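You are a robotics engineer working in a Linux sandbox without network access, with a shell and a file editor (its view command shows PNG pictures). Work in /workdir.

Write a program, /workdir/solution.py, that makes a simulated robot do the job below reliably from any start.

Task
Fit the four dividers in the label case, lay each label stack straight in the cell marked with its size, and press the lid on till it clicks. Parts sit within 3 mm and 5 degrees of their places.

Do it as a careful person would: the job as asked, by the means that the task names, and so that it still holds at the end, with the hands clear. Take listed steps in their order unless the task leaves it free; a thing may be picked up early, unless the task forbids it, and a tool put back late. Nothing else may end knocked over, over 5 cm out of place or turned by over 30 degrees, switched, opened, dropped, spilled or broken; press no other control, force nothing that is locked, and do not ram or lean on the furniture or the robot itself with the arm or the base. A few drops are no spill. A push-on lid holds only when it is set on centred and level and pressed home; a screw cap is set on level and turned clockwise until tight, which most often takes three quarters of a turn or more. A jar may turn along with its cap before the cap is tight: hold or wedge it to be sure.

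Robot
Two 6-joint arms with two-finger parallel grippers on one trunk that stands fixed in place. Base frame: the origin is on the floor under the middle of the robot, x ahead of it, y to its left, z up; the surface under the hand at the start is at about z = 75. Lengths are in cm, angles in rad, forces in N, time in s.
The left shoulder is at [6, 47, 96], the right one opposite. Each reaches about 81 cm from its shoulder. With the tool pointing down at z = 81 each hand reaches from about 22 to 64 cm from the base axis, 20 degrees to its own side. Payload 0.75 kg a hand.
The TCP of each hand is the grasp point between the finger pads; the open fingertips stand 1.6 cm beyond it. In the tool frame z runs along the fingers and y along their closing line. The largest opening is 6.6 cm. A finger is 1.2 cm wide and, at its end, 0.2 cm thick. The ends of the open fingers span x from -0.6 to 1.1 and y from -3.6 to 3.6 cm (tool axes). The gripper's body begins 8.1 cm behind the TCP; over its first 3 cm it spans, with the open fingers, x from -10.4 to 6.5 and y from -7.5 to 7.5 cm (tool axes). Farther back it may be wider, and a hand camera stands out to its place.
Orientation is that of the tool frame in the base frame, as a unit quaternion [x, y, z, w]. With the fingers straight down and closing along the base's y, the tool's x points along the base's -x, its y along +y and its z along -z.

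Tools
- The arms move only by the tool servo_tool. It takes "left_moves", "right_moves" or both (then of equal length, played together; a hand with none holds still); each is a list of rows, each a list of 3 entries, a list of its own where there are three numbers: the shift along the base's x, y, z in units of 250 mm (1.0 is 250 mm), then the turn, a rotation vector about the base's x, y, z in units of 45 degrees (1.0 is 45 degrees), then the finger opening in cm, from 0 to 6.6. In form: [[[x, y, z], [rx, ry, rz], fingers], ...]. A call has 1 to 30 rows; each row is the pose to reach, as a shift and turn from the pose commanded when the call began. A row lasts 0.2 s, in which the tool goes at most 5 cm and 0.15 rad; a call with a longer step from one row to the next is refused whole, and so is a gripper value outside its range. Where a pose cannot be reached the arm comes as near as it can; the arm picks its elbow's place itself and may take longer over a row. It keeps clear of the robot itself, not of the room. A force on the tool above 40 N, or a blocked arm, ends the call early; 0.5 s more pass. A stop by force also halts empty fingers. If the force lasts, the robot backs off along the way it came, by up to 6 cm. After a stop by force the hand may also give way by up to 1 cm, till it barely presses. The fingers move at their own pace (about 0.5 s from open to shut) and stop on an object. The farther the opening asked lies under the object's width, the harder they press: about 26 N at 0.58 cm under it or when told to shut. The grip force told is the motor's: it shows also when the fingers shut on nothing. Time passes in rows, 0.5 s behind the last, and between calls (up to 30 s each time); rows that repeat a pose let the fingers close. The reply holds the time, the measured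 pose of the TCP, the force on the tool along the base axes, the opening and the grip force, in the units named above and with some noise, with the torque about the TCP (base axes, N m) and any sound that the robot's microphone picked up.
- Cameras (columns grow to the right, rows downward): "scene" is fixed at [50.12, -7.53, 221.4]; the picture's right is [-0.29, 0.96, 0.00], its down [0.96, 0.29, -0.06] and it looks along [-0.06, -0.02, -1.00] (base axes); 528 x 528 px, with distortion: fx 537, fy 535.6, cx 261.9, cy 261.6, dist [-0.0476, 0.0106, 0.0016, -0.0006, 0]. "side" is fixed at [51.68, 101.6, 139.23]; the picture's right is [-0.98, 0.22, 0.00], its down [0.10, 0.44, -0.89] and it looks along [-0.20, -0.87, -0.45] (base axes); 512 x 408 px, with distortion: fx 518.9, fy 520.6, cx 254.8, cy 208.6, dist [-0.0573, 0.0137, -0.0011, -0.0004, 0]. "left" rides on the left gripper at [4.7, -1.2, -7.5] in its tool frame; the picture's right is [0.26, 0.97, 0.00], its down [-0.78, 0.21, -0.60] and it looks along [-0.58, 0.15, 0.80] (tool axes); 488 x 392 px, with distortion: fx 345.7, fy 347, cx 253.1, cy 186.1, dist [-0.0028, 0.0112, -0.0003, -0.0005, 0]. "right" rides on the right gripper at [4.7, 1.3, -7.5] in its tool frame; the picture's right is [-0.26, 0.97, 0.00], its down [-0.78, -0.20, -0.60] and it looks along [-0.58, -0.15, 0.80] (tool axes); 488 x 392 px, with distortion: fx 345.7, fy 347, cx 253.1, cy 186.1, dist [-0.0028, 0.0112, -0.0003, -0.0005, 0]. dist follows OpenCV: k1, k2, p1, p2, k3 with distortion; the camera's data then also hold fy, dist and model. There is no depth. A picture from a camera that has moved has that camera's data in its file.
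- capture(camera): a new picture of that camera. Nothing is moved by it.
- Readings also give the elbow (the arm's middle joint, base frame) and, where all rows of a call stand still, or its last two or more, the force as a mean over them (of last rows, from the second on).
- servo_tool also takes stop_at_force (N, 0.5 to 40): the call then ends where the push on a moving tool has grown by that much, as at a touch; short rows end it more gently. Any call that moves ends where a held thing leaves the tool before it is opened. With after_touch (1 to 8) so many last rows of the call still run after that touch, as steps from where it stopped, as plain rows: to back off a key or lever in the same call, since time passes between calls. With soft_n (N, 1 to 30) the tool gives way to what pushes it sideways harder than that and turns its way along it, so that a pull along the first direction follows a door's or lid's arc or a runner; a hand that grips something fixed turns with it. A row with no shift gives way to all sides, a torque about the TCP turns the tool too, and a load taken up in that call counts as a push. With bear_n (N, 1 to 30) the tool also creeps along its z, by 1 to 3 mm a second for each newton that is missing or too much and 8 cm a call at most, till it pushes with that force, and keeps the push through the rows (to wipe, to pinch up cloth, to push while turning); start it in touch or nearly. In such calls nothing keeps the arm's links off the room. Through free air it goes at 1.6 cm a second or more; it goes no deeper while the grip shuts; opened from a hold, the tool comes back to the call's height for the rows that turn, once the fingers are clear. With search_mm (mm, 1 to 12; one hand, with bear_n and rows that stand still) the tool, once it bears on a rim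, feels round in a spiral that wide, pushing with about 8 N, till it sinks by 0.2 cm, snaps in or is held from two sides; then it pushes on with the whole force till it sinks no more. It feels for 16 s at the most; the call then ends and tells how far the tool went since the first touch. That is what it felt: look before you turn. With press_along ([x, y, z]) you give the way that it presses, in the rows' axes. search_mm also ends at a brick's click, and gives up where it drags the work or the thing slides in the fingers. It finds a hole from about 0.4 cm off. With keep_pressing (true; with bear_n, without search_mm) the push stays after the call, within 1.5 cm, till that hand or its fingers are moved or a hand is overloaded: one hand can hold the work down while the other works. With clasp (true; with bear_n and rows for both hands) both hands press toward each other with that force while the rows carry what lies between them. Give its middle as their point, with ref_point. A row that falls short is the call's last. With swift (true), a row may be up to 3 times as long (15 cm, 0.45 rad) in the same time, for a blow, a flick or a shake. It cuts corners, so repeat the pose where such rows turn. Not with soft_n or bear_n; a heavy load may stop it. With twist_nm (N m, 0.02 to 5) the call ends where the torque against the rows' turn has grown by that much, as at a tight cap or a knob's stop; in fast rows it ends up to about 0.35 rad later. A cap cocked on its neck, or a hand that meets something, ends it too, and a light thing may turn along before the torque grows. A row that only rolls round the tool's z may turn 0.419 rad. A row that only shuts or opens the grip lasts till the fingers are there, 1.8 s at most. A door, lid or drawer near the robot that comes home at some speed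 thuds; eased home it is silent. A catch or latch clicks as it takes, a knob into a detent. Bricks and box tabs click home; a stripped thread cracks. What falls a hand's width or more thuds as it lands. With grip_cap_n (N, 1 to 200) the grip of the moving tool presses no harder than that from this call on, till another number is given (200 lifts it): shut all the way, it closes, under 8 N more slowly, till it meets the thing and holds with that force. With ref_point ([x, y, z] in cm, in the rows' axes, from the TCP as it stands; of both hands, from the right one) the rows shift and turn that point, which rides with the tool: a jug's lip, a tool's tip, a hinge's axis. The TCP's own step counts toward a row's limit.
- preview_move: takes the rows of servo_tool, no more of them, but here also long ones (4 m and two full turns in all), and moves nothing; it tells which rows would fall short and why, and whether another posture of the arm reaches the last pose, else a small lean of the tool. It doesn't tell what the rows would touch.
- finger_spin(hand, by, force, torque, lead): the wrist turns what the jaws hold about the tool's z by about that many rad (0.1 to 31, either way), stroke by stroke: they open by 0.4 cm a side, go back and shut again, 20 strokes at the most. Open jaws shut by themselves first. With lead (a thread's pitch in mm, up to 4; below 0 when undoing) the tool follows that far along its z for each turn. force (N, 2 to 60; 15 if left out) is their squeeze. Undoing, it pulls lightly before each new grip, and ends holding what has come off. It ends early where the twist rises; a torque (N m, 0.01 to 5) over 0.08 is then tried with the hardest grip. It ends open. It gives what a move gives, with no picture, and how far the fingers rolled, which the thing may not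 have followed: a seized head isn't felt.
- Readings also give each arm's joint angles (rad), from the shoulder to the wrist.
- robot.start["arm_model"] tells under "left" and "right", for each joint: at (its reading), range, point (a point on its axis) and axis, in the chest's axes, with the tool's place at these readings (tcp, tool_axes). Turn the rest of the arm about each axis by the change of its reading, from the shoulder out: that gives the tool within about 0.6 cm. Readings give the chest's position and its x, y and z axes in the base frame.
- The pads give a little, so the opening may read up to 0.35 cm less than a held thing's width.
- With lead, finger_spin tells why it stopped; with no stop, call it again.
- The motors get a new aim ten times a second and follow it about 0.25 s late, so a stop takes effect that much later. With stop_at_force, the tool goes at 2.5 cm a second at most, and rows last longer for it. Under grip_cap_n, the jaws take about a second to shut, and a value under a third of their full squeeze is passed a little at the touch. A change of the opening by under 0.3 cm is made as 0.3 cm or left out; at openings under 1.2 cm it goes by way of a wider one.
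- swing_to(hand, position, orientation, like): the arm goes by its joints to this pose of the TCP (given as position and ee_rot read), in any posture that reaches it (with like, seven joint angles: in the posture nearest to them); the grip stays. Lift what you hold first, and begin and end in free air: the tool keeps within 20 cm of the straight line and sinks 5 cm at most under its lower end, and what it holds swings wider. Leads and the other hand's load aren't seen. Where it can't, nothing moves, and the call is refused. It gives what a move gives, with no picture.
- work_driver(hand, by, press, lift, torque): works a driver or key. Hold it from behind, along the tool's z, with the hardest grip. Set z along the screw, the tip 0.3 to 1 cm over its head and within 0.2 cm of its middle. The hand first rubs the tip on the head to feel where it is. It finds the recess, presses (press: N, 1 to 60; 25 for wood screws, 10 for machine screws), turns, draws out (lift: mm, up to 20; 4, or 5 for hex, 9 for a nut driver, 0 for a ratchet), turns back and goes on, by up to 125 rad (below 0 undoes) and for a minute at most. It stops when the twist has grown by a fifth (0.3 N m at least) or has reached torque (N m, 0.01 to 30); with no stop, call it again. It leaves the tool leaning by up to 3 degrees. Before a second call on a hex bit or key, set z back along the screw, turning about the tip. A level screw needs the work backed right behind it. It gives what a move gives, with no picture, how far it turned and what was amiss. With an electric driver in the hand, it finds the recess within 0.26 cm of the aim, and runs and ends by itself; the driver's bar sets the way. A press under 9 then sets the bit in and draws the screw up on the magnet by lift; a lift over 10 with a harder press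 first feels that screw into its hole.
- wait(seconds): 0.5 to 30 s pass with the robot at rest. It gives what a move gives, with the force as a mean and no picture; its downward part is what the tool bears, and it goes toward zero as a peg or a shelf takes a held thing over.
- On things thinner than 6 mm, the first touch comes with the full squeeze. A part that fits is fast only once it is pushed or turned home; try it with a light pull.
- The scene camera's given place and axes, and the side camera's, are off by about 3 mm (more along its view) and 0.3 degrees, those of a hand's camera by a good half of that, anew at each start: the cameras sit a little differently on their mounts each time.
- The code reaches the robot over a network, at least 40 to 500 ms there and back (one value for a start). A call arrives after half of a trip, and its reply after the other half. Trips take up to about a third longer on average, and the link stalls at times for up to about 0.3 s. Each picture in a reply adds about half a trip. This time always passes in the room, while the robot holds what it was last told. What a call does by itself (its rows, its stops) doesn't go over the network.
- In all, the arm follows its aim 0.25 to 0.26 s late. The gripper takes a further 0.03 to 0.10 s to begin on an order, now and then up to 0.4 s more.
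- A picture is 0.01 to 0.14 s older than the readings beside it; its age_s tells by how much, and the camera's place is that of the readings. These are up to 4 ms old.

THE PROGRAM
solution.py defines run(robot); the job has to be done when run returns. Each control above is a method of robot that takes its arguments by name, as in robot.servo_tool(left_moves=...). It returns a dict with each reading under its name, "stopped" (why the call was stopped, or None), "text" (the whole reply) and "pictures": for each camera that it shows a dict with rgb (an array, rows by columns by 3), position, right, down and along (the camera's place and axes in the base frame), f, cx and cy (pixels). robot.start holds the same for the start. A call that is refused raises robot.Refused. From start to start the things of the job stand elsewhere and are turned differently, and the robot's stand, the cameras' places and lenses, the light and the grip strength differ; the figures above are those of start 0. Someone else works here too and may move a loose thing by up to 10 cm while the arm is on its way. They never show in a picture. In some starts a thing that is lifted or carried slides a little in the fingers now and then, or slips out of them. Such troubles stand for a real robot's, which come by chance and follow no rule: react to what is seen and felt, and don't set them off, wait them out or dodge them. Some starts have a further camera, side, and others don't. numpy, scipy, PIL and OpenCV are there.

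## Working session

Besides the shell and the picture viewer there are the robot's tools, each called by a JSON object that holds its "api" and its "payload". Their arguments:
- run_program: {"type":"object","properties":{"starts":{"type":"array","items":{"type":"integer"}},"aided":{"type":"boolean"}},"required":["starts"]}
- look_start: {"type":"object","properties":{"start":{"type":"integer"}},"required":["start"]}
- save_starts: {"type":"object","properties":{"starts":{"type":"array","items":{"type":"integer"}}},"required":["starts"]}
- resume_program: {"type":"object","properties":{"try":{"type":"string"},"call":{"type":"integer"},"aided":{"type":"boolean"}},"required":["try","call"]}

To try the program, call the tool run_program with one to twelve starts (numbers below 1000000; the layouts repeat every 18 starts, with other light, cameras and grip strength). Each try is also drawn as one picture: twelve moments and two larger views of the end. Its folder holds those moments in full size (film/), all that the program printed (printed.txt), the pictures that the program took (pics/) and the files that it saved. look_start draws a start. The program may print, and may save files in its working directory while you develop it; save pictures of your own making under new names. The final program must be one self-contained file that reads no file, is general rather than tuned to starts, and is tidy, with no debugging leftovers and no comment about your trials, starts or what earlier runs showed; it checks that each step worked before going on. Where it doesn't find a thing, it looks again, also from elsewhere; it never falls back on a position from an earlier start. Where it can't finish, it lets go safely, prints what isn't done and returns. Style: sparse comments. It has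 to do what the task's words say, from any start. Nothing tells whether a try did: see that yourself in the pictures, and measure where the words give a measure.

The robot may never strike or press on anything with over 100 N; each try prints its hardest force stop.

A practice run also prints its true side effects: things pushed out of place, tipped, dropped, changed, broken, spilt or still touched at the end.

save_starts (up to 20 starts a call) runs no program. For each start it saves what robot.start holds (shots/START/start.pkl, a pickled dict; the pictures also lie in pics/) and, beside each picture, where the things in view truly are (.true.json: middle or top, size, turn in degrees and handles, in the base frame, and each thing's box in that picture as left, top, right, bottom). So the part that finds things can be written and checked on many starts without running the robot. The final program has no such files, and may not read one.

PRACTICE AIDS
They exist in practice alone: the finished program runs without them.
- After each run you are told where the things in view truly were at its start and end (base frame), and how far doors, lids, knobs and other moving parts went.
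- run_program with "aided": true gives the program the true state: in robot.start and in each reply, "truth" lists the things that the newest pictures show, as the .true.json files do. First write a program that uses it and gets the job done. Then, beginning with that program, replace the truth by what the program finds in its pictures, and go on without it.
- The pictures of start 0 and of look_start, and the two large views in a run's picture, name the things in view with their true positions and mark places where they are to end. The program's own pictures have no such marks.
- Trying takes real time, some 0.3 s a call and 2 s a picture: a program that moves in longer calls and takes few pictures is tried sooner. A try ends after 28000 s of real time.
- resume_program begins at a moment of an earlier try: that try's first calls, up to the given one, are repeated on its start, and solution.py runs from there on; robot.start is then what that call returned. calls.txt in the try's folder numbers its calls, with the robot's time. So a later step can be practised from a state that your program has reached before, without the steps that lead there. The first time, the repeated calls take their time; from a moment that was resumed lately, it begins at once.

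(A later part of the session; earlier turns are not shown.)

```bash
cd /workdir; cat src/c_world.py
```

```text
# ---------------------------------------------------------------- what is where

class Body:
    """A pose in a parent body, or in the base frame, with its place in the world's filter."""

    def __init__(self, world, name, shape=None, size=NONE, parent=None, local=None):
        self.world, self.name, self.shape, self.size, self.parent, self.local = world, name, shape, np.array(size), parent, local
        self.length, self.width = max(size[:2]), min(size[:2])
        self.slot, self.play, self.source = world.enter(self), on_table(0.7, 3), None

    @property
    def pose(self):
        return self.parent.pose @ self.local if self.parent else self.local

    def put(self, T, sigma, parent=None):
        self.parent, self.local = parent, inv(parent.pose) @ T if parent else T
        self.world.loosen(self.slot, sigma, keep=0)

    def loosen(self, sigma):
        self.world.loosen(self.slot, sigma)

    def nudge(self, x):
        if self.local is not None:
            self.local = self.local @ twist(x[self.slot])

    def motions(self):
        """For each part of the state that moves the body: slot, centre of turning and the twist it causes."""
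        T = self.pose
        return [(self.slot, T[:3, 3], np.kron(np.eye(2), T[:3, :3]))] + (self.parent.motions() if self.parent else [])


class Sighting:
    """The edge points of some bodies that a view should show."""

    def __init__(self, view, bodies, solids):
        eye, parts = view.eye(), []
        for k, body in enumerate(bodies):
            shape, T = body.shape, body.pose
            to_eye = unit(apply(inv(T), eye[:3, 3]) - shape.point)
            shown = ((to_eye * shape.seen).sum(1) > 0.02) | ~shape.seen.any(1)
            shown &= ((to_eye * shape.unseen).sum(1) < 0.02) | ~shape.unseen.any(1)
            points = apply(T, shape.point)
            uv, depth = view.project(points), apply(inv(eye), points)[:, 2]
            step = 0.02 * view.focal[0] / np.maximum(depth, 1)
            along, out = (view.project(apply(T, shape.point + 0.02 * d)) - uv for d in (shape.along, shape.out))
            normal = unit(along)[:, ::-1] * (-1, 1)
            side = (out * normal).sum(1)
            shown &= (depth > 2) & view.free(uv) & (np.linalg.norm(along, axis=1) > 0.2 * step) & (abs(side) > 0.1 * step)
            shown[shown] = ~self.hidden(eye[:3, 3], points[shown], solids)
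            columns = (np.full(len(uv), k), shape.point, uv, uv - 10 * out, normal * np.sign(side)[:, None],
                       shape.inner, shape.outer, shape.weight)
            parts.append([column[shown] for column in columns])
        self.bodies = bodies
        self.owner, self.point, self.uv, self.inside, self.normal, self.inner, self.outer, self.weight = map(np.concatenate, zip(*parts))
        self.contrast = tone(self.outer) - tone(self.inner)

    @staticmethod
    def hidden(eye, points, solids):
        hit, distance = np.zeros(len(points), bool), np.linalg.norm(points - eye, axis=1)
        for T, size in solids:
            start = apply(inv(T), eye)
            ray = apply(inv(T), points) - start + 1e-9
            a, b = (-size / 2 - start) / ray, (size / 2 - start) / ray
            enter, leave = np.minimum(a, b).max(1), np.maximum(a, b).min(1)
            hit |= ((np.minimum(leave, 1) - enter) * distance > 0.08) & (leave > 0)
        return hit

    def right_hues(self, view):
        """The share of the coloured edges that have their colour inside."""
        want, got = channels(self.inner)[:, 1:], channels(sample(view.sharp, self.inside))[:, 1:]
        strength = (want ** 2).sum(1)
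        gain = np.clip((got * want).sum(1) / (strength + 1e-6), 0.3, 1.2)
        right = np.linalg.norm(got - gain[:, None] * want, axis=1) < 0.28
        coloured = (strength > 0.1) | (self.inner.min(1) > 225)
        return right[coloured].mean() if coloured.sum() > 8 else 1.0

    def points(self):
        poses = np.array([body.pose for body in self.bodies])[self.owner]
        return np.einsum('nij,nj->ni', poses[:, :3, :3], self.point) + poses[:, :3, 3]

    def jacobian(self, view, direction, size):
        """How the points move in the picture, along `direction`, with the state."""
        points = self.points()
        uv = view.project(points)
        slope = np.stack([((view.project(points + 1e-3 * e) - uv) * direction).sum(1) / 1e-3 for e in (X, Y, Z)], 1)
        H = np.zeros((len(points), size))
        for body, share in [(view.camera, -np.ones(len(uv)))] + [(b, self.owner == k) for k, b in enumerate(self.bodies)]:
            for slot, centre, motion in body.motions():
                H[:, slot] += share[:, None] * (np.c_[slope, np.cross(points - centre, slope)] @ motion)
        return uv, H


class World:
    """A Kalman filter over the arms' errors, the cameras' mounts and the poses of all things."""

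    def __init__(self):
        self.members, self.cov = [], np.zeros((0, 0))

    def enter(self, member):
        if member not in self.members:
            self.members.append(member)
        self.cov = np.pad(self.cov, (0, 6))
        return slice(len(self.cov) - 6, len(self.cov))

    def loosen(self, slot, sigma, keep=1.0):
        self.cov[slot] *= keep
        self.cov[:, slot] *= keep
        self.cov[slot, slot] += np.diag(np.square(sigma))

    def solids(self):
        return [(body.pose @ pose(centre), size) for body in self.members
                if isinstance(body, Body) and body.shape and body.local is not None for centre, size in body.shape.boxes]

    def search(self, view, seen):
        """Where the edge points lie in the picture, within what is known of their places."""
        few = np.linspace(0, len(seen.uv) - 1, min(len(seen.uv), 150)).astype(int)
        points, weight = seen.points(), seen.weight[few]
        middle, arm = points.mean(0), seen.uv - seen.uv.mean(0)
        H = np.stack([seen.jacobian(view, e, len(self.cov))[1] for e in np.eye(2)], 1)
        shift, radius = H.mean(0), np.sqrt((arm ** 2).sum(1).mean())
        reach = 2 * int(np.clip(1.5 * np.sqrt(np.linalg.eigvalsh(shift @ self.cov @ shift.T)[1]) + 2, 2, 40))

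        def steps(flow):
            slope = np.einsum('ni,nik->k', flow, H) / (arm ** 2).sum()
            count = int(min(2.5 * np.sqrt(slope @ self.cov @ slope), 0.3) * radius / 3 + 0.5)
            return 3 / radius * np.arange(-count, count + 1)

        def trial(angle, zoom):
            uv = view.project((1 + zoom) * (points - middle) @ turn(Z * angle).T + middle)
            score, offset = view.match(uv[few], seen.normal[few], seen.contrast[few], weight, reach)
            return score, angle, zoom, uv + offset

        angle = max(trial(angle, 0) for angle in steps(arm[:, ::-1] * (-1, 1)))[1]
        return max(trial(angle, zoom) for zoom in steps(arm))[3]

    def slide(self, view, bodies):
        """Shifts long things along their length to where their ends show; tells how far."""
        seen, along = Sighting(view, bodies, self.solids()), bodies[0].pose[:3, 0]

        def merit(shift):
            score, _ = view.match(view.project(seen.points() + shift * along), seen.normal, seen.contrast, seen.weight, 2)
            return score * (1 - 0.02 * shift ** 2)

        shift = max(np.arange(-15, 16) / 10, key=merit)
        DEV.say('  slide', shift, np.array([merit(s) for s in np.arange(-15, 16, 3) / 10]))  #DEV
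        for body in bodies:
            body.local = body.local @ pose(shift * X)
        return shift

    def fit(self, view, bodies, least=0.5):
        """Corrects the state by the bodies' edges in the view, if enough of them are found."""
        before, size = [dict(vars(member)) for member in self.members], len(self.cov)
        x = np.zeros(size)

        def restore():
            for member, state in zip(self.members, before):
                vars(member).update(state)

        def solve(H, miss, weight):
            gain = np.eye(size) + (H.T * weight) @ H @ self.cov
            pull = np.linalg.solve(gain, (H.T * weight) @ (miss + H @ x))
            x[:] = self.cov @ pull
            restore()
            for member in self.members:
                member.nudge(x)
            return gain, x @ pull

        seen = Sighting(view, bodies, self.solids())
        if len(seen.uv) < 12:
            return False
        found = self.search(view, seen)
        for _ in range(2):
            (uv, across), (_, down) = (seen.jacobian(view, e, size) for e in np.eye(2))
            solve(np.r_[across, down], (found - uv).T.ravel(), 1 / len(uv))
        for reach in (6, 4, 2.5, 2):
            seen = Sighting(view, bodies, self.solids())
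            if len(seen.uv) < 12:
                restore()
                return False
            offset, trust = view.find_edges(seen.uv, seen.normal, seen.outer - seen.inner, reach)
            found = seen.uv + offset[:, None] * seen.normal
            for _ in range(3):
                uv, H = seen.jacobian(view, seen.normal, size)
                miss = ((found - uv) * seen.normal).sum(1)
                gain, surprise = solve(H, miss, trust / (1 + (3.5 * miss / reach) ** 2) ** 2)
        share = np.average((abs(miss) < 1.2) & (trust > 0.1), weights=seen.weight)
        DEV.fit(locals())  #DEV
        if share < least or surprise > 80 or seen.right_hues(view) < 0.45:
            restore()
            return False
        cov = self.cov @ np.linalg.inv(gain)
        self.cov = (cov + cov.T) / 2
        return True


# ---------------------------------------------------------------- arms

DOWN = np.diag([-1.0, 1.0, -1.0])
TIP = np.array([0.3, 0, 1.75])
UPPER_ARM, FOREARM, HAND = np.array([5.97, 0, 29.98]), 30.0, 19.95
REACH = 58.3


def hand(tip, heading, tilt, lean=0.0):
    """Tool pose with the fingertips at `tip` and the wrist leaning by `tilt` toward `heading` and by `lean` to its left."""
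    R = turn(Z * heading * DEG) @ turn(-X * lean * DEG) @ turn(Y * tilt * DEG) @ DOWN
    return pose(tip - R @ TIP, R)


class Arm:
    """Moves the true tool, as the filter knows it, and makes up for the joints' dead bands."""
    DEAD_BAND = np.array([3.0, 14.0, 6.5, 2.0, 3.0, 2.0]) / 1000
    COMPLIANCE = 4.5e-5
    WOBBLE = spread(0.07, 0.25)

    def __init__(self, robot, world, name):
        self.robot, self.world, self.name, self.side = robot, world, name, 1 if name == 'left' else -1
        self.shoulder = np.array([6.0, 47.0 * self.side, 96.0])
        self.offset, self.wobble, self.slack = np.zeros((3, 6))
        self.offset_slot, self.wobble_slot = world.enter(self), world.enter(self)
        world.loosen(self.offset_slot, np.array([1.2, 1.0, 1.2, 3.0, 1.5, 2.5]) * DEG)
        world.loosen(self.wobble_slot, self.WOBBLE)
        along = unit(np.array([-0.5765, 0.1533 * self.side, 0.8025]))
        right = unit(np.cross(along, Z))
        mount = pose((4.7, -1.25 * self.side, -7.5), np.c_[right, np.cross(along, right), along])
        self.camera = Body(world, 'camera', parent=self, local=mount)
        self.camera.loosen(spread(0.17, 0.15))
        self.fingers, self.fingers_seen = Body(world, 'fingers', parent=self, local=pose()), 0
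        self.read(robot.start)
        self.aim, self.opening, self.load = self.forward(self.q)[0], 6.6, None

    def forward(self, q):
        """Tool pose and Jacobian at these joint angles."""
        R, p, axes = np.eye(3), self.shoulder, []
        roll = -self.side * Z
        for angle, axis, link in zip(q, (roll, Y, Y, roll, Y, roll), (NONE, UPPER_ARM, FOREARM * Z, NONE, NONE, HAND * Z)):
            axes.append((p, R @ axis))
            R = R @ cv2.Rodrigues(axis * angle)[0]
            p = p + R @ link
        at, axis = np.swapaxes(axes, 0, 1)
        return pose(p, R), np.c_[np.cross(axis, p - at), axis].T

    def joints(self, T):
        """Joint angles for a tool pose, elbow up."""
        x, y, z = apply(T, -HAND * Z) - self.shoulder
        upper, span = np.linalg.norm(UPPER_ARM), np.linalg.norm((x, y, z))
        bend = np.arccos(np.clip((span ** 2 - upper ** 2 - FOREARM ** 2) / (2 * upper * FOREARM), -1, 1))
        pitch = np.arctan2(np.hypot(x, y), z) - np.arctan2(FOREARM * np.sin(bend), upper + FOREARM * np.cos(bend))
        bearing, kink = np.arctan2(y, x), np.arctan2(UPPER_ARM[0], UPPER_ARM[2])
        wrist = (turn(Z * bearing) @ turn(Y * (pitch + bend))).T @ T[:3, :3]
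        a, b, c = Rotation.from_matrix(wrist).as_euler('ZYZ')
        return np.array([-self.side * bearing, pitch - kink, bend + kink, -self.side * a, b, -self.side * c])

    def stretch(self, T):
        """Distance of the wrist from the shoulder."""
        return np.linalg.norm(apply(T, -HAND * Z) - self.shoulder)

    def reaches(self, T, margin=0.0):
        q = self.joints(T) - self.offset
        return self.stretch(T) < REACH - margin and q[1] < 1.15 and 0.25 < q[4] < 2.1 and abs(q[5]) < 2.95 - 0.05 * margin

    def within_reach(self, T):
        """T, drawn toward the shoulder as far as need be."""
        toward = unit((self.shoulder - apply(T, -HAND * Z)) * (1, 1, 0))
        return pose(toward * 1.03 * max(0, self.stretch(T) - REACH + 0.3)) @ T

    def read(self, reply):
        told = pose(reply[self.name + '_position'], Rotation.from_quat(reply[self.name + '_ee_rot']).as_matrix())
        self.q = self.joints(told)
        self.gap, self.force = reply[self.name + '_finger_gap'], np.array(reply[self.name + '_force'])
        self.nudge(np.zeros(len(self.world.cov)))

    def nudge(self, x):
        self.offset, self.wobble = self.offset + x[self.offset_slot], self.wobble + x[self.wobble_slot]
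        T, self.jacobian = self.forward(self.q + self.offset)
        self.pose = shifted(T, self.wobble)

    def motions(self):
        return [(self.offset_slot, self.pose[:3, 3], self.jacobian), (self.wobble_slot, self.pose[:3, 3], np.eye(6))]

    def plan(self, targets, pace):
        """Poses to command on the way through the targets: straight over short ways, by the joints over long ones."""
        way = diff(targets[-1], self.pose)
        keep = np.exp(-np.linalg.norm(way[:3]) / 10 - np.linalg.norm(way[3:]) / 0.4)
        self.world.loosen(self.wobble_slot, self.WOBBLE * np.sqrt(1.03 - keep ** 2), keep)
        self.wobble = self.wobble * keep
        path = [self.q + self.offset]
        for target in targets:
            first, last = path[-1], self.joints(shifted(target, -self.wobble))
            start = self.forward(first)[0]
            way = diff(self.forward(last)[0], start)
            angle = max(np.linalg.norm(way[3:]), abs(last - first)[5] - abs(last - first)[3])
            count = int(1.2 * max(np.linalg.norm(way[:3]) / pace, angle / min(0.135, pace / 8))) + 1
            straight = np.linalg.norm(way[:2]) < 6 and angle < 0.5
            for f in np.interp(np.arange(1, count + 1) / count, (0, 0.7, 1), (0, 0.84, 1)):
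                path.append(self.joints(shifted(start, way * f)) if straight else first + (last - first) * f)
        aims = [self.aim]
        for before, after in zip(path, path[1:]):
            slack, self.slack = self.slack, np.clip(self.slack + (after - before) / 0.001, -1, 1)
            reverses = pace < 2.5 and (self.DEAD_BAND * abs(self.slack - slack)).max() > 0.01
            for q in (before, after) if reverses else (after,):
                way = diff(self.forward(q - self.offset + self.DEAD_BAND * self.slack)[0], aims[-1])
                count = int(max(np.linalg.norm(way[:3]) / 4.95, np.linalg.norm(way[3:]) / 0.149)) + 1
                aims += [shifted(aims[-1], way * (k + 1) / count) for k in range(count)]
        return aims[1:]

    def harder(self, force):
        """The command that makes the tool, where it is, press down harder by this force."""
        return self.forward(self.joints(self.aim) - self.COMPLIANCE * force * self.jacobian[2])[0]

    def row(self, aim):
        way = diff(aim, self.aim)
        return [list(way[:3] / 25), list(way[3:] / (np.pi / 4)), self.opening]

    def anchor(self, gain):
        """In free air, the arm's rest shows where its command lies."""
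        self.aim = shifted(self.aim, gain * diff(self.forward(self.q + self.DEAD_BAND * self.slack)[0], self.aim))
```

```bash
cd /workdir; cat src/d_job.py
```

```text
# ---------------------------------------------------------------- the job

class Job:
    def __init__(self, robot):
        self.robot, self.world = robot, World()
        self.left, self.right = self.arms = [Arm(robot, self.world, name) for name in ('left', 'right')]
        self.case = Body(self.world, 'case', case_shape(), (WALL, CASE[1]))
        self.lid = Body(self.world, 'lid', lid_shape(BEIGE), HANDLE)
        self.stacks = [Body(self.world, size, stack_shape(colour), STACK) for size, (colour, _) in SIZES.items()]
        self.dividers = [Body(self.world, name, divider_shape(length), (length, THICK))
                         for name, length in (('long divider', LONG), ('short divider', SHORT)) * 2]
        self.todo = self.dividers[::2] + self.dividers[1::2] + self.stacks + [self.lid]
        self.rack = self.tray = self.relay = None
        self.snapped = False

    # ---- moving

    def play(self, aims, pause=0, **options):
        """Commands each arm's list of poses; tells why it stopped early, if it did."""
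        count = max(map(len, aims.values())) + pause
        aims = {arm: rows + rows[-1:] * (count - len(rows)) for arm, rows in aims.items()}
        for first in range(0, count, 30):
            moves = {arm.name + '_moves': [arm.row(aim) for aim in rows[first:first + 30]] for arm, rows in aims.items()}
            reply = self.robot.servo_tool(**moves, **options)
            self.snapped |= 'snap' in reply['text'] or 'click' in reply['text']
            DEV.reply = reply  #DEV
            for arm in self.arms:
                arm.read(reply)
            for arm, rows in aims.items():
                arm.aim = rows[first:first + 30][-1]
            if reply['stopped']:
                for arm in aims:
                    arm.anchor(1.0)
                return reply['stopped']

    def move(self, ways, pace=4.2, touching=False, **options):
        """Takes each arm through its list of tool poses."""
        aims = {arm: arm.plan(targets, pace) if targets else [arm.aim] for arm, targets in ways.items()}
        stopped = self.play(aims, **options)
        DEV.move(locals())  #DEV
        for arm in self.arms:
            if arm.load and arm.gap < 0.4 * arm.load.width:
                thing, arm.load = arm.load, None
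                thing.put(thing.pose, thing.play)
                thing.play = on_table(0.7, 3)
                raise Trouble('it left the fingers')
        if stopped:
            raise Trouble(stopped)
        if not touching:
            for arm in ways:
                arm.anchor(1.0 if len(aims[arm]) > 3 else 0.6)

    def go(self, arm, *targets, **options):
        self.move({arm: targets}, **options)

    def press(self, arm, force):
        """Bears down in steps till the arm feels this force or something snaps home."""
        for _ in range(4 + int(force / 3)):
            lack = force - np.linalg.norm(arm.force)
            if lack < 1.5 or self.snapped or self.play({arm: [arm.harder(min(0.8 * lack, 4))]}, pause=1):
                break
            DEV.say('  press', arm.force, arm.pose[:3, 3], self.snapped)  #DEV

    def bear(self, arm, force):
        self.play({arm: [arm.harder(share * force) for share in (0.4, 0.7, 1)]}, pause=1)

    def settle(self, arm, target, shift, angle, tries=3):
        """Corrects the tool's pose till it lies within these limits, given along and across the fingers and in height."""
        level = turn(Z * yaw_of(target))
        for _ in range(tries):
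            miss = diff(target, arm.pose)
            if (abs(miss[:3] @ level) < shift).all() and np.linalg.norm(miss[3:]) < angle * DEG:
                break
            self.go(arm, target, pace=2.0)

    def grip(self, arm, opening, **options):
        arm.opening = opening
        self.go(arm, touching=True, pause=1, **options)

    def lift(self, arm, height=3.0, pace=1.0):
        self.go(arm, arm.within_reach(raised(arm.pose, height)), pace=pace)

    def over(self, arm, target, height=TABLE + 11):
        """A way to the target that crosses the things at a safe height."""
        if np.linalg.norm(diff(target, arm.pose)[:2]) < 2:
            return [target]
        return [arm.within_reach(raised(T, height - T[2, 3])) for T in (arm.pose, target) if T[2, 3] < height - 0.5] + [target]

    def aside(self, arm):
        """A waiting pose clear of the other arm's work."""
        return hand((34, self.case.pose[1, 3] + 9 + 30 * arm.side, 90), 90 * arm.side, 20)

    def approach(self, arm, target):
        other = self.right if arm is self.left else self.left
        self.move({arm: self.over(arm, arm.within_reach(target)), other: self.over(other, self.aside(other))})

    def park(self):
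        self.move({arm: self.over(arm, hand((12, 22 * arm.side, 98), 90 * arm.side, 0), TABLE + 18) for arm in self.arms})

    # ---- looking

    def view(self, arm):
        view = View(self.robot.capture(camera=arm.name)['pictures'][arm.name], arm.camera)
        if arm.gap > 6 and arm.fingers_seen < 3:
            arm.fingers.shape = fingers_shape(arm.gap)
            arm.fingers_seen += self.world.fit(view, [arm.fingers], least=0.55)
        for other in self.arms:
            view.cover(other.pose, finger_hulls(other.gap) + (BODY_HULLS if other is not arm else []))
        return view

    def spot(self, view, *bodies, least=0.5):
        """Fits things, allowing for a push or a slide since they were last seen."""
        for share in (0.07, 1):
            for body in bodies:
                body.loosen(share * body.play)
            if self.world.fit(view, bodies, least):
                return True
        return False

    def sight(self, arm, thing):
        """Measures a thing with this hand's camera."""
        view = self.view(arm)
        if thing is self.case or thing in self.dividers and thing.parent:
            thing, seen = self.case, self.spot(view, self.case, least=0.6)
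        elif thing in self.dividers:
            racked = [divider for divider in self.dividers if not divider.parent]
            seen = self.spot(view, *racked, least=0.35)
            if seen and self.world.slide(view, racked):
                self.spot(view, *racked, least=0.35)
        else:
            seen = self.spot(view, thing, least=0.45)
        if not seen:
            raise Trouble(f'the {thing.name} is not where it was')

    def aim_camera(self, arm, point, bearing, elevation, distance):
        """Tool pose whose camera sees the point from that side, just ahead of the open fingers."""
        away = turn(Z * bearing * DEG) @ turn(-Y * elevation * DEG) @ X
        right = turn(Z * bearing * DEG) @ -Y
        R = np.c_[right, np.cross(-away, right), -away] @ turn(-X * 7 * DEG)
        return arm.within_reach(pose(point + distance * away, R) @ inv(arm.camera.local))

    def watch_pose(self, bearing):
        return self.aim_camera(self.left, apply(self.case.pose, 2 * Z), bearing, 38, 30)

    def overviews(self, bodies, closer):
        """Pictures from above: the scene camera's, and the hands' from over where the things were and along the table."""
        known = [body.pose[:3, 3] for body in bodies if body.local is not None]
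        places = [None] + known[:1] + [np.array([42, y, TABLE]) for y in (15, -10, -40)]
        for place in places[1:] + places[:1] if closer else places:
            self.park()
            if place is None:
                yield View(self.robot.capture(camera='scene')['pictures']['scene'])
            else:
                arm = self.left if place[1] > 0 else self.right
                self.go(arm, self.aim_camera(arm, place, 90 * arm.side, 80, 36))
                yield self.view(arm)

    def survey(self, bodies, closer=False):
        """Finds things anew, looking from elsewhere for those that do not show."""
        for view in self.overviews(bodies, closer):
            found = self.find_case(view, bodies) + self.find_lid(view, bodies) + self.find_dividers(view, bodies)
            found += self.find_stacks(view, [stack for stack in self.stacks if stack in bodies])
            bodies = [body for body in bodies if body not in found]
            if not bodies:
                return
        raise Trouble('not found: ' + ', '.join(body.name for body in bodies))

    def floor(self, xy):
        """Height of the ground at a place."""
        trays = [(T, size) for T, size in ((self.rack, RACK), (self.tray, TRAY)) if T is not None]
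        on_tray = self.tray is None or any((abs((xy - T[:2, 3]) @ T[:2, :2]) < size / 2).all() for T, size in trays)
        return TRAY_FLOOR if on_tray else TABLE

    def find_case(self, view, wanted):
        if self.case not in wanted:
            return []
        plan, sketch = Plan(view, TABLE + CASE_FLOOR), list(self.case.shape.sketch)
        for thing in self.dividers + self.stacks:
            if thing.parent is self.case:
                sketch.append((*thing.local[:2, 3], *abs(thing.local[:2, :2]) @ thing.size[:2], DARK))
                if thing in self.stacks:
                    sketch.append((*thing.local[:2, 3], STACK[0], BAND, SIZES[thing.name][0]))
        scores, turns = plan.scores(sketch, YAWS)
        if self.case.local is not None:
            scores *= np.linalg.norm(plan.xy - self.case.pose[:2, 3], axis=2) < 16
        score, xy, yaw = plan.best(scores, turns)
        DEV.say('case', score, xy, yaw / DEG)  #DEV
        if score < 0.45:
            return []
        self.case.put(flat(*xy, TABLE, yaw), on_table(0.5, 2))
        return [self.case]

    def find_lid(self, view, wanted):
        if self.lid not in wanted:
            return []
        plan = Plan(view, TRAY_FLOOR + HANDLE[2] - 0.5)
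        scores, turns = plan.scores(self.lid.shape.sketch, YAWS)
        score, xy, yaw = plan.best(scores * plan.plain(10), turns)
        DEV.say('lid', score, xy, yaw / DEG)  #DEV
        if score < 0.5:
            return []
        self.lid.put(flat(*xy, self.floor(xy), yaw), on_table(0.6, 3))
        return [self.lid]

    def find_dividers(self, view, wanted):
        slots = {divider: RACK[1] / 2 - (k + 1) * RACK_PITCH for k, divider in enumerate(self.dividers) if divider in wanted}
        if not slots:
            return []
        plan = Plan(view, TRAY_FLOOR + 0.5 * HIGH)
        sketch = [(0, 0, *(RACK + 3), DARK), (0, 0, *RACK, BEIGE)] + [(0, y, SHORT, 0.4, GREY) for y in slots.values()]
        score, xy, yaw = plan.best(*plan.scores(sketch, YAWS / 2))
        DEV.say('rack', score, xy, yaw / DEG)  #DEV
        if score < 0.4:
            return []
        self.rack = flat(*xy, TRAY_FLOOR, yaw)
        for divider, y in slots.items():
            divider.put(self.rack @ pose(y * Y), on_table(0.45, 1.5))
        return list(slots)

    def find_stacks(self, view, stacks):
        if not stacks or self.case.local is None:
            return []
        plan = Plan(view, TRAY_FLOOR + STACK[2] - 0.2)
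        hue = cv2.blur(plan.map, (9, 9))[..., 1:]
        hue -= np.median(hue[(abs(hue).max(2) < 0.2) & plan.plain(2)], 0)
        light = tone(plan.rgb).max(2)
        ends = cv2.erode(cv2.blur(light, (1, 7)), np.ones((1, 3)))
        ends = np.maximum(np.roll(ends, 8, 1), np.roll(ends, -8, 1))
        banded = cv2.dilate(np.clip((cv2.blur(light, (9, 7)) - ends) / 0.3, 0, 1), np.ones((3, 3)))
        banded *= ~plan.inside(self.case.pose, CASE)
        maps = []
        for stack in stacks:
            scores, turns = plan.scores(stack.shape.sketch, YAWS[::2])
            want = 0.62 * channels(SIZES[stack.name][0])[1:]
            maps.append((scores * banded / (1 + ((hue - want) ** 2).sum(2) / (0.12 + 0.25 * np.linalg.norm(want)) ** 2), turns))
        middle = np.median([plan.best(*m)[1] for m in maps], 0) if self.tray is None else self.tray[:2, 3]
        merit = np.array([scores * (np.linalg.norm(plan.xy - middle, axis=2) < 24) for scores, _ in maps])
        found = []
        while merit.max() > 0.15:
            k = merit.max((1, 2)).argmax()
            score, xy, yaw = plan.best(merit[k], maps[k][1])
            merit[k], merit[:, np.linalg.norm(plan.xy - xy, axis=2) < 2.6] = -1, -1
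            stacks[k].put(flat(*xy, self.floor(xy), yaw), on_table(0.5, 5))
            found.append(stacks[k])
            DEV.say(stacks[k].name, score, xy, yaw / DEG)  #DEV
        return found

    def calibrate(self, case):
        """Learns the arms' errors from the case, seen from two sides."""
        seen = []
        for near, heading, tilt, bearing in (((0, -1, 12), -90, 33, 125), ((-6, -2, 8), -35, 10, 90)):
            above = self.right.within_reach(hand(case.pose[:3, 3] + near, heading, tilt))
            self.move({self.right: [above], self.left: [self.watch_pose(bearing)]})
            seen.append([self.spot(self.view(arm), case, least=0.6) for arm in (self.right, self.left)])
        if not np.any(seen, 0).all():
            raise Trouble('it is not in sight')
```

```bash
cd /workdir; cat src/e_steps.py
```

```text
    # ---- taking and letting go

    def clasp(self, arm, thing, grasp, opening, squeeze=200):
        """Grips the thing with the tool at `grasp` in its frame."""
        def above(height):
            return arm.within_reach(raised(thing.pose @ grasp, height))

        arm.opening = 6.6
        self.approach(arm, above(6))
        self.sight(arm, thing)
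        self.go(arm, above(2.5), pace=1.5)
        self.sight(arm, thing)
        DEV.true(self, thing, 'pick')  #DEV
        arm.opening = opening
        self.go(arm, above(1.6), pace=1.5, pause=1)
        self.settle(arm, above(1.6), (0.3, 0.2, 0.3), 1.0)
        self.go(arm, above(0), pace=1.0)
        self.settle(arm, above(0), (0.2, 0.12, 0.15), 1.0)
        self.grip(arm, 0, grip_cap_n=squeeze)
        if not 0.4 * thing.width < arm.gap < thing.width + 0.5:
            raise Trouble('it is not between the fingers')

    def take(self, arm, thing, grasp, opening, squeeze=200):
        self.clasp(arm, thing, grasp, opening, squeeze)
        closing = abs(grasp[:3, 1]).round()
        slide = diff(inv(thing.pose) @ arm.pose, grasp) * np.r_[1 - closing, closing]
        arm.load, thing.play = thing, np.r_[0.6 * (1 - closing) + 0.04, (5 * closing + 0.7) * DEG]
        thing.source = thing.pose
        thing.put(arm.pose @ inv(shifted(grasp, slide)), 0.3 * thing.play + spread(0.02, 0.2), arm)
        self.lift(arm)

    def release(self, arm, opening, parent=None):
        thing, arm.load = arm.load, None
        thing.put(thing.pose, spread(0.1, 0.5), parent)
        thing.play = on_table(0.5, 3)
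        self.grip(arm, opening, grip_cap_n=200)
        self.lift(arm)

    def set_down(self, arm, place):
        thing = arm.load
        self.go(arm, *self.over(arm, arm.within_reach(raised(place, 3) @ inv(thing.local)), TABLE + 8.5))
        self.spot(self.view(arm), thing)
        self.go(arm, raised(place, -0.1) @ inv(thing.local), pace=1.0, touching=True)
        if thing.pose[2, 3] > place[2, 3] + 0.8:
            raise Trouble('something is in its way')
        self.release(arm, thing.width + 1.3)
        thing.put(flat(*thing.pose[:2, 3], place[2, 3], yaw_of(thing.pose)), on_table(0.3, 4))

    def put_back(self, arm):
        self.set_down(arm, arm.load.source)

    def bring(self, thing, place, height, bearing=None):
        """Carries the held thing over its place, with the left hand's camera watching from this side."""
        arm = thing.parent
        if not arm.reaches(self.carry_to(thing, place), -0.7):
            self.put_back(arm)
            raise Trouble('its place is out of reach')
        ways = {arm: self.over(arm, arm.within_reach(self.carry_to(thing, raised(place, height))), TABLE + 9)}
        if bearing:
            self.left.opening, ways[self.left] = 6.6, [self.watch_pose(bearing)]
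        self.move(ways)

    def carry_to(self, thing, place):
        """Tool pose that brings the held thing to this place in the case's frame."""
        return self.case.pose @ place @ inv(thing.local)

    def misfit(self, thing, place):
        """Shift and turn of the thing from its place in the case, in the place's axes."""
        return diff(inv(self.case.pose @ place) @ thing.pose, pose())

    def watch(self, lid):
        """Measures the case and the lid over it with the left hand's camera; tells whether the case shows."""
        view = self.view(self.left)
        shows = self.spot(view, self.case, least=0.55)
        self.spot(view, lid, least=0.45)
        DEV.true(self, lid, 'rel', flat(0, 0, LID_SEAT))  #DEV
        return shows

    # ---- case

    def draw_case(self):
        """Draws the case nearer by its near wall where the far cells lie out of reach."""
        case = self.case

        def reached(shift):
            cells = [pose(-shift * X) @ case.pose @ self.cell(stack) for stack in self.stacks if stack in self.todo]
            return all(self.plan_stack(self.right, cell, cell)[0] < 50 for cell in cells)

        way = next((shift for shift in np.arange(0, 15, 0.5) if reached(shift)), 15)
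        if way:
            DEV.say('draw', way)  #DEV
            arm, grasp = self.right, hand(np.array([(WALL - CASE[0]) / 2, 0, CASE[2] - 0.7]), -90, 10)
            self.clasp(arm, case, grasp, 1.4, squeeze=14)
            start = arm.pose
            self.go(arm, pose(-(way + 0.5) * X) @ start, pace=0.5, touching=True)
            case.put(pose(diff(arm.pose, start)[:3] * (1, 1, 0)) @ case.pose, on_table(0.3, 2))
            self.grip(arm, 1.2, grip_cap_n=200)
            self.lift(arm)
            arm.opening = 6.6
            self.lift(arm, 5, 3)
            self.sight(arm, case)

    # ---- dividers

    def seat(self, divider):
        row = 1 if self.dividers.index(divider) < 2 else -1
        if divider.length == LONG:
            return flat(row * PITCH[0] / 2, 0, CASE_FLOOR, row * np.pi / 2)
        return flat(0, row * PITCH[1] / 2, CASE_FLOOR)

    def slanted(self, divider, gap, height, slope=0.0, across=0.0):
        """A place over the seat, given by the divider's leading lower corner: its gap to the wall and its height."""
        half = divider.length / 2
        return self.seat(divider) @ pose((gap - half - 0.05, across, height), turn(-Y * slope)) @ pose(half * X)

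    def rest(self, divider):
        """A place beside the slots where the divider lies on the far rim and on the floor or a long divider."""
        gap, (reach, height) = 1.2, (1.2, 0) if divider.length == LONG else (4.8, HIGH)
        slope = (DEPTH - height) / (divider.length + 0.1 - reach)
        return self.slanted(divider, gap, height - (reach - gap) * slope, np.arctan(slope), np.sign(inv(self.seat(divider))[1, 3]))

    def take_divider(self, divider):
        arm, options = self.right, []
        for heading, flip, tilt in itertools.product((0, 180), (0, np.pi), range(-20, 31, 5)):
            grasp = hand(0.5 * Z, heading, tilt)
            pick = divider.pose @ flat(0, 0, 0, flip) @ grasp
            put, rest = (self.case.pose @ place(divider) @ grasp for place in (self.seat, self.rest))
            if put[1, 0] > -0.5 and all(arm.reaches(raised(T, h), 1) for T in (pick, put, rest) for h in (0, 4)):
                options.append((abs(tilt - 15) + 4 * abs(arm.joints(pick) - arm.joints(put))[5], grasp, flip))
        if not options:
            raise Trouble('it or its place is out of reach')
        _, grasp, flip = min(options, key=lambda option: option[0])
        divider.local = divider.local @ flat(0, 0, 0, flip)
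        self.take(arm, divider, grasp, 2.0)

    def gauge(self, divider):
        """Presses the held divider down at its rest, which sets its slope and height in the fingers."""
        arm, rest = self.right, self.rest(divider)
        self.bring(divider, rest, 6.5 - rest[2, 3])
        self.sight(arm, self.case)
        DEV.true(self, divider, 'held', self.seat(divider))  #DEV
        self.go(arm, self.carry_to(divider, raised(rest, 1)), pace=1.0)
        self.go(arm, self.carry_to(divider, rest), pace=0.6, touching=True)
        self.bear(arm, 10)
        self.go(arm, arm.pose, touching=True)
        self.sight(arm, self.case)
        off = self.misfit(divider, rest)
        DEV.say('  rest', off / spread(1, 1))  #DEV
        divider.put(self.case.pose @ rest @ twist(off * (1, 1, 0, 1, 0, 1)), spread(0.03, 0.2), arm)
        DEV.true(self, divider, 'gauged', self.seat(divider))  #DEV

    def drop_in(self, divider, across=0.0):
        """Slides one end to its wall, levels the divider between rim and ribs, and lets the ribs guide it down."""
        arm, height, slope = self.right, 2.3, 0.7 / divider.length

        def at(gap, slope):
            return self.carry_to(divider, self.slanted(divider, gap, height, slope, across))

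        self.go(arm, raised(arm.pose, 0.5), at(0.8, slope), pace=0.6)
        self.settle(arm, at(0.8, slope), (0.3, 0.15, 0.12), 0.7)
        for _ in range(3):
            self.go(arm, at(-0.45, slope), pace=0.4, touching=True)
            before = self.case.pose @ self.seat(divider)
            self.sight(arm, self.case)
            DEV.true(self, divider, 'pushed', self.seat(divider))  #DEV
            divider.local = divider.local @ pose(-self.misfit(divider, self.slanted(divider, 0, height, slope))[0] * X)
            DEV.say('  case went', (inv(before) @ self.case.pose @ self.seat(divider))[0, 3])  #DEV
            if (inv(before) @ self.case.pose @ self.seat(divider))[0, 3] < -0.15:
                break
        self.go(arm, at(-0.15, 0), pace=0.25, touching=True)
        self.sight(arm, self.case)
        DEV.true(self, divider, 'level', self.seat(divider))  #DEV
        self.settle(arm, at(0, 0), (0.3, 0.08, 0.2), 0.5)
        DEV.say('  entry', self.misfit(divider, self.seat(divider)) / spread(1, 1))  #DEV
        DEV.peek(self, divider, 'entry', self.seat(divider))  #DEV
        self.release(arm, 1.3, self.case)
        divider.put(self.case.pose @ self.slanted(divider, 0.05, 1), spread(0.03, 0.2), self.case)

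    def press_home(self, divider):
        """Presses both ends down with the shut fingers, the first one in two goes so that nothing wedges."""
        arm, seat, span, heights = self.right, self.seat(divider), divider.length / 2 - 2.5, {}

        def on(end, height):
            tip = apply(self.case.pose @ seat, (end * span, 0, HIGH + height))
            return next((T for T in (hand(tip, -135, tilt) for tilt in (5, 15)) if arm.reaches(T, 2)), hand(tip, -135, 25))

        arm.opening = 0
        self.go(arm, on(0, 4))
        self.sight(arm, self.case)
        DEV.true(self, divider, 'dropped', seat)  #DEV
        for end, height in ((1, 0.8), (-1, 0), (1, 0)):
            self.go(arm, on(end, 3), pace=2.0)
            self.settle(arm, on(end, 3), (0.2, 0.2, 0.4), 2)
            self.go(arm, on(end, height), pace=0.7, touching=True)
            if not height:
                self.bear(arm, 5)
            heights[end] = diff(arm.pose, on(end, 0))[2]
            DEV.say('  poke', end, diff(arm.pose, on(end, 0))[:3], arm.force)  #DEV
            DEV.peek(self, divider, 'poked', seat)  #DEV
            self.go(arm, on(end, 3), pace=1.5)
        low, high = np.clip((heights[-1], heights[1]), 0, DEPTH)
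        divider.put(self.case.pose @ self.slanted(divider, 0.05, low, (high - low) / divider.length), spread(0.03, 0.2), self.case)
        if max(map(abs, heights.values())) > 0.3:
            raise Trouble('it does not go home')

    def fit_divider(self, divider):
        arm, seat = self.right, self.seat(divider)
        if not arm.load:
            self.draw_case()
            self.take_divider(divider)
        self.gauge(divider)
        self.drop_in(divider)
        self.press_home(divider)
        self.check_divider(divider)

    def check_divider(self, divider):
        arm, seat = self.right, self.seat(divider)
        arm.opening = 6.6
        self.go(arm, self.aim_camera(arm, apply(self.case.pose @ seat, Z), yaw_of(seat) / DEG % 180, 80, 22))
        view = self.view(arm)
        divider.put(self.case.pose @ seat, on_table(0.2, 1.2) * (0.2, 1, 1, 10, 1, 1), self.case)
        seen = self.spot(view, self.case, least=0.6) and self.world.fit(view, [divider])
        off = self.misfit(divider, seat)
        DEV.true(self, divider, 'placed', seat)  #DEV
        if seen and abs(off[1]) + abs(off[5]) * divider.length / 2 > 0.35:
            raise Trouble('it stands beside a slot')
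        divider.put(self.case.pose @ seat, spread(0.03, 0.2), self.case)

    # ---- stacks

    def cell(self, stack):
        return flat(*PITCH * SIZES[stack.name][1], CASE_FLOOR)

    def plan_stack(self, arm, source, goal, rough=False):
        """Cost and grasp for moving a stack; a rough grasp may be a little askew."""
        options = [(np.inf, None)]
        skews = range(0, 16, 5) if rough else [0]
        for tilt, lean, skew in itertools.product((10, 15, 20, 25, 30, 35), skews, skews):
            grasp = hand((STACK[2] - 0.7) * Z, (90 + skew) * arm.side, tilt, lean * arm.side)
            room = REACH - max(arm.stretch(raised(T @ grasp, h)) for T in (source, goal) for h in (0, 3))
            if room > 0.3 and all(arm.reaches(T @ grasp) for T in (source, goal)):
                options.append((tilt + 3 * lean + 4 * skew + 15 * max(0, 2 - room), grasp))
        return min(options, key=lambda option: option[0])

    def pass_on(self, stack):
        """The left hand sets the stack down where the right one reaches it."""
        arm, options = self.left, []
        for yaw in range(0, -36, -5):
            goal = flat(*self.relay, TRAY_FLOOR, yaw * DEG)
            cost, grasp = self.plan_stack(arm, stack.pose, goal, rough=True)
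            options.append((cost + self.plan_stack(self.right, goal, self.case.pose @ self.cell(stack))[0] - 0.3 * yaw, goal, grasp))
        cost, goal, grasp = min(options, key=lambda option: option[0])
        if cost == np.inf:
            raise Trouble('it is out of reach')
        self.take(arm, stack, grasp, 3.8, squeeze=14)
        self.set_down(arm, goal)

    def fetch_stack(self, stack):
        self.draw_case()
        goal = self.case.pose @ self.cell(stack)
        if all(self.plan_stack(arm, stack.pose, goal)[1] is None for arm in self.arms):
            self.pass_on(stack)
        arm = min(self.arms, key=lambda arm: self.plan_stack(arm, stack.pose, goal)[0])
        grasp = self.plan_stack(arm, stack.pose, goal)[1]
        if grasp is None:
            raise Trouble('it is out of reach')
        if stack.parent:
            self.take(arm, stack, raised(grasp, self.clearance(stack, grasp).clip(0, 0.25)), 3.3, squeeze=14)
        else:
            self.take(arm, stack, grasp, 3.8, squeeze=14)

    def clearance(self, stack, tool):
        """Height from which a stack is let go; beside a wall, tilted fingers have no room to go deeper."""
        tilt = np.arccos(-tool[2, 2]) / DEG
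        return np.interp(tilt * abs(SIZES[stack.name][1][0]), (10, 15, 35), (-0.03, 0.07, 0.53))

    def lay_stack(self, stack):
        cell, colour = self.cell(stack), SIZES[stack.name][0]
        if stack.parent not in self.arms:
            self.fetch_stack(stack)
        arm, stack.shape = stack.parent, stack_shape(colour)
        self.bring(stack, cell, 5.5)
        for height in (3.0, 1.1):
            view = self.view(arm)
            if not self.spot(view, self.case, least=0.6) and height > 2:
                raise Trouble('the case is not where it was')
            self.spot(view, stack)
            DEV.true(self, stack, 'rel', cell)  #DEV
            self.go(arm, self.carry_to(stack, raised(cell, height)), pace=1.0)
            self.settle(arm, self.carry_to(stack, raised(cell, height)), (0.2, 0.2, 0.3), 1.5)
        height = self.clearance(stack, arm.pose)
        self.go(arm, self.carry_to(stack, raised(cell, max(height, 0.2))), pace=0.6)
        self.settle(arm, self.carry_to(stack, raised(cell, max(height, 0.15))), (0.1, 0.1, 0.2), 1.2)
        if height < 0.05:
            self.go(arm, self.carry_to(stack, raised(cell, height)), pace=0.6, touching=True)
        off = self.misfit(stack, cell)
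        DEV.say('  down', off / spread(1, 1), height)  #DEV
        if off[2] > height + 0.6:
            raise Trouble('something is in its way')
        self.release(arm, arm.gap + 0.4, self.case)
        stack.shape = band_shape(colour)
        stack.put(self.case.pose @ cell @ flat(*off[:2], 0, off[5]), on_table(0.15, 2), self.case)
        arm.opening = 6.6
        self.lift(arm, 3, 4)
        view = self.view(arm)
        self.spot(view, self.case, least=0.6)
        if not self.spot(view, stack):
            raise Trouble('it does not show in its cell')
        DEV.true(self, stack, 'placed', cell)  #DEV
        off = self.misfit(stack, cell)
        if np.hypot(*off[:2]) > 0.24 or abs(off[5]) > 3.5 * DEG:
            raise Trouble('it lies askew')

    # ---- lid

    def close_lid(self, lid):
        arm, seat = self.right, flat(0, 0, LID_SEAT)
        if not arm.load:
            grasps = [hand((LID[2] + 0.35) * Z, -90, tilt) for tilt in range(0, 31, 5)]
            grasps = [g for g in grasps if all(arm.reaches(raised(T @ g, 4), 1) for T in (lid.pose, self.case.pose @ seat))]
            if not grasps:
                raise Trouble('it is out of reach')
            lid.shape = lid_shape(BEIGE)
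            self.take(arm, lid, grasps[0], 3.5)
        lid.shape, self.snapped = lid_shape(DARK), False
        self.bring(lid, seat, 4.5, 125)
        shows = self.watch(lid)
        self.move({arm: [self.carry_to(lid, raised(seat, 2.5))], self.left: [self.watch_pose(90)]})
        if not (self.watch(lid) and shows):
            raise Trouble('the case is not where it was')
        for _ in range(3):
            self.settle(arm, self.carry_to(lid, raised(seat, 1.0)), (0.08, 0.08, 0.2), 0.5, 4)
            self.watch(lid)
            self.settle(arm, self.carry_to(lid, raised(seat, 0.9)), (0.08, 0.08, 0.2), 0.5)
            self.go(arm, self.carry_to(lid, raised(seat, 0.1)), pace=0.4, touching=True)
            self.press(arm, 36)
            if not self.snapped:
                self.play({arm: [arm.harder(12)]}, pause=2)
            DEV.say('snapped', self.snapped, arm.force, self.misfit(lid, seat) / spread(1, 1))  #DEV
            if self.snapped:
                break
            self.lift(arm, 2)
            self.watch(lid)
        else:
            raise Trouble('it does not click')
        self.go(arm, arm.pose, touching=True)
        self.release(arm, 3.5, self.case)
        DEV.true(self, lid, 'placed', seat)  #DEV

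    # ---- the whole job

    def regroup(self, thing, closer):
        """Backs off and finds the case and what is loose anew."""
        for arm in self.arms:
            if arm.pose[2, 3] < TABLE + 7:
                if not arm.load:
                    self.grip(arm, min(arm.gap + 0.4, 6.6))
                self.lift(arm, 4)
        kind = next((group for group in (self.dividers, self.stacks) if thing in group), [thing])
        self.survey([body for body in {*kind, self.case} if not body.parent], closer)

    def attempt(self, step, thing):
        for count in range(6):
            DEV.say('==', thing.name, count); DEV.save(self)  #DEV
            try:
                if count:
                    self.regroup(thing, closer=count % 3 == 0)
                return step(thing)
            except Trouble as trouble:
                print(f'{thing.name}: {trouble}')
                DEV.trouble(self, thing)  #DEV
        raise Trouble(f'gave up on the {thing.name}')

    def prepare(self):
        self.survey([self.case] + self.todo)
        places = np.array([stack.pose[:2, 3] for stack in self.stacks])
        self.tray, self.relay = flat(*places.mean(0), TRAY_FLOOR), places[places.sum(1).argmin()] - 0.5
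        self.attempt(self.calibrate, self.case)

    def work(self):
        while self.todo:
            thing, step = self.todo[0], self.close_lid
            if thing in self.dividers:
                step = self.fit_divider
            elif thing in self.stacks:
                step = self.lay_stack
                thing = min(self.todo[:-1], key=lambda stack: np.linalg.norm(stack.pose[:2, 3] - self.relay))
            self.attempt(step, thing)
            self.todo.remove(thing)

    def leave(self):
        """Puts back what is still held and takes the hands away."""
        for arm in self.arms:
            with contextlib.suppress(Trouble, self.robot.Refused):
                if arm.load:
                    self.put_back(arm)
            with contextlib.suppress(Trouble, self.robot.Refused):
                if arm.load:
                    self.release(arm, arm.gap + 1)
        with contextlib.suppress(Trouble, self.robot.Refused):
            self.park()


def run(robot):
    job = Job(robot)
    try:
        job.prepare()
        job.work()
    except (Trouble, robot.Refused) as trouble:
        print(f'{trouble}; not done: ' + ', '.join(thing.name for thing in job.todo))
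    job.leave()
```

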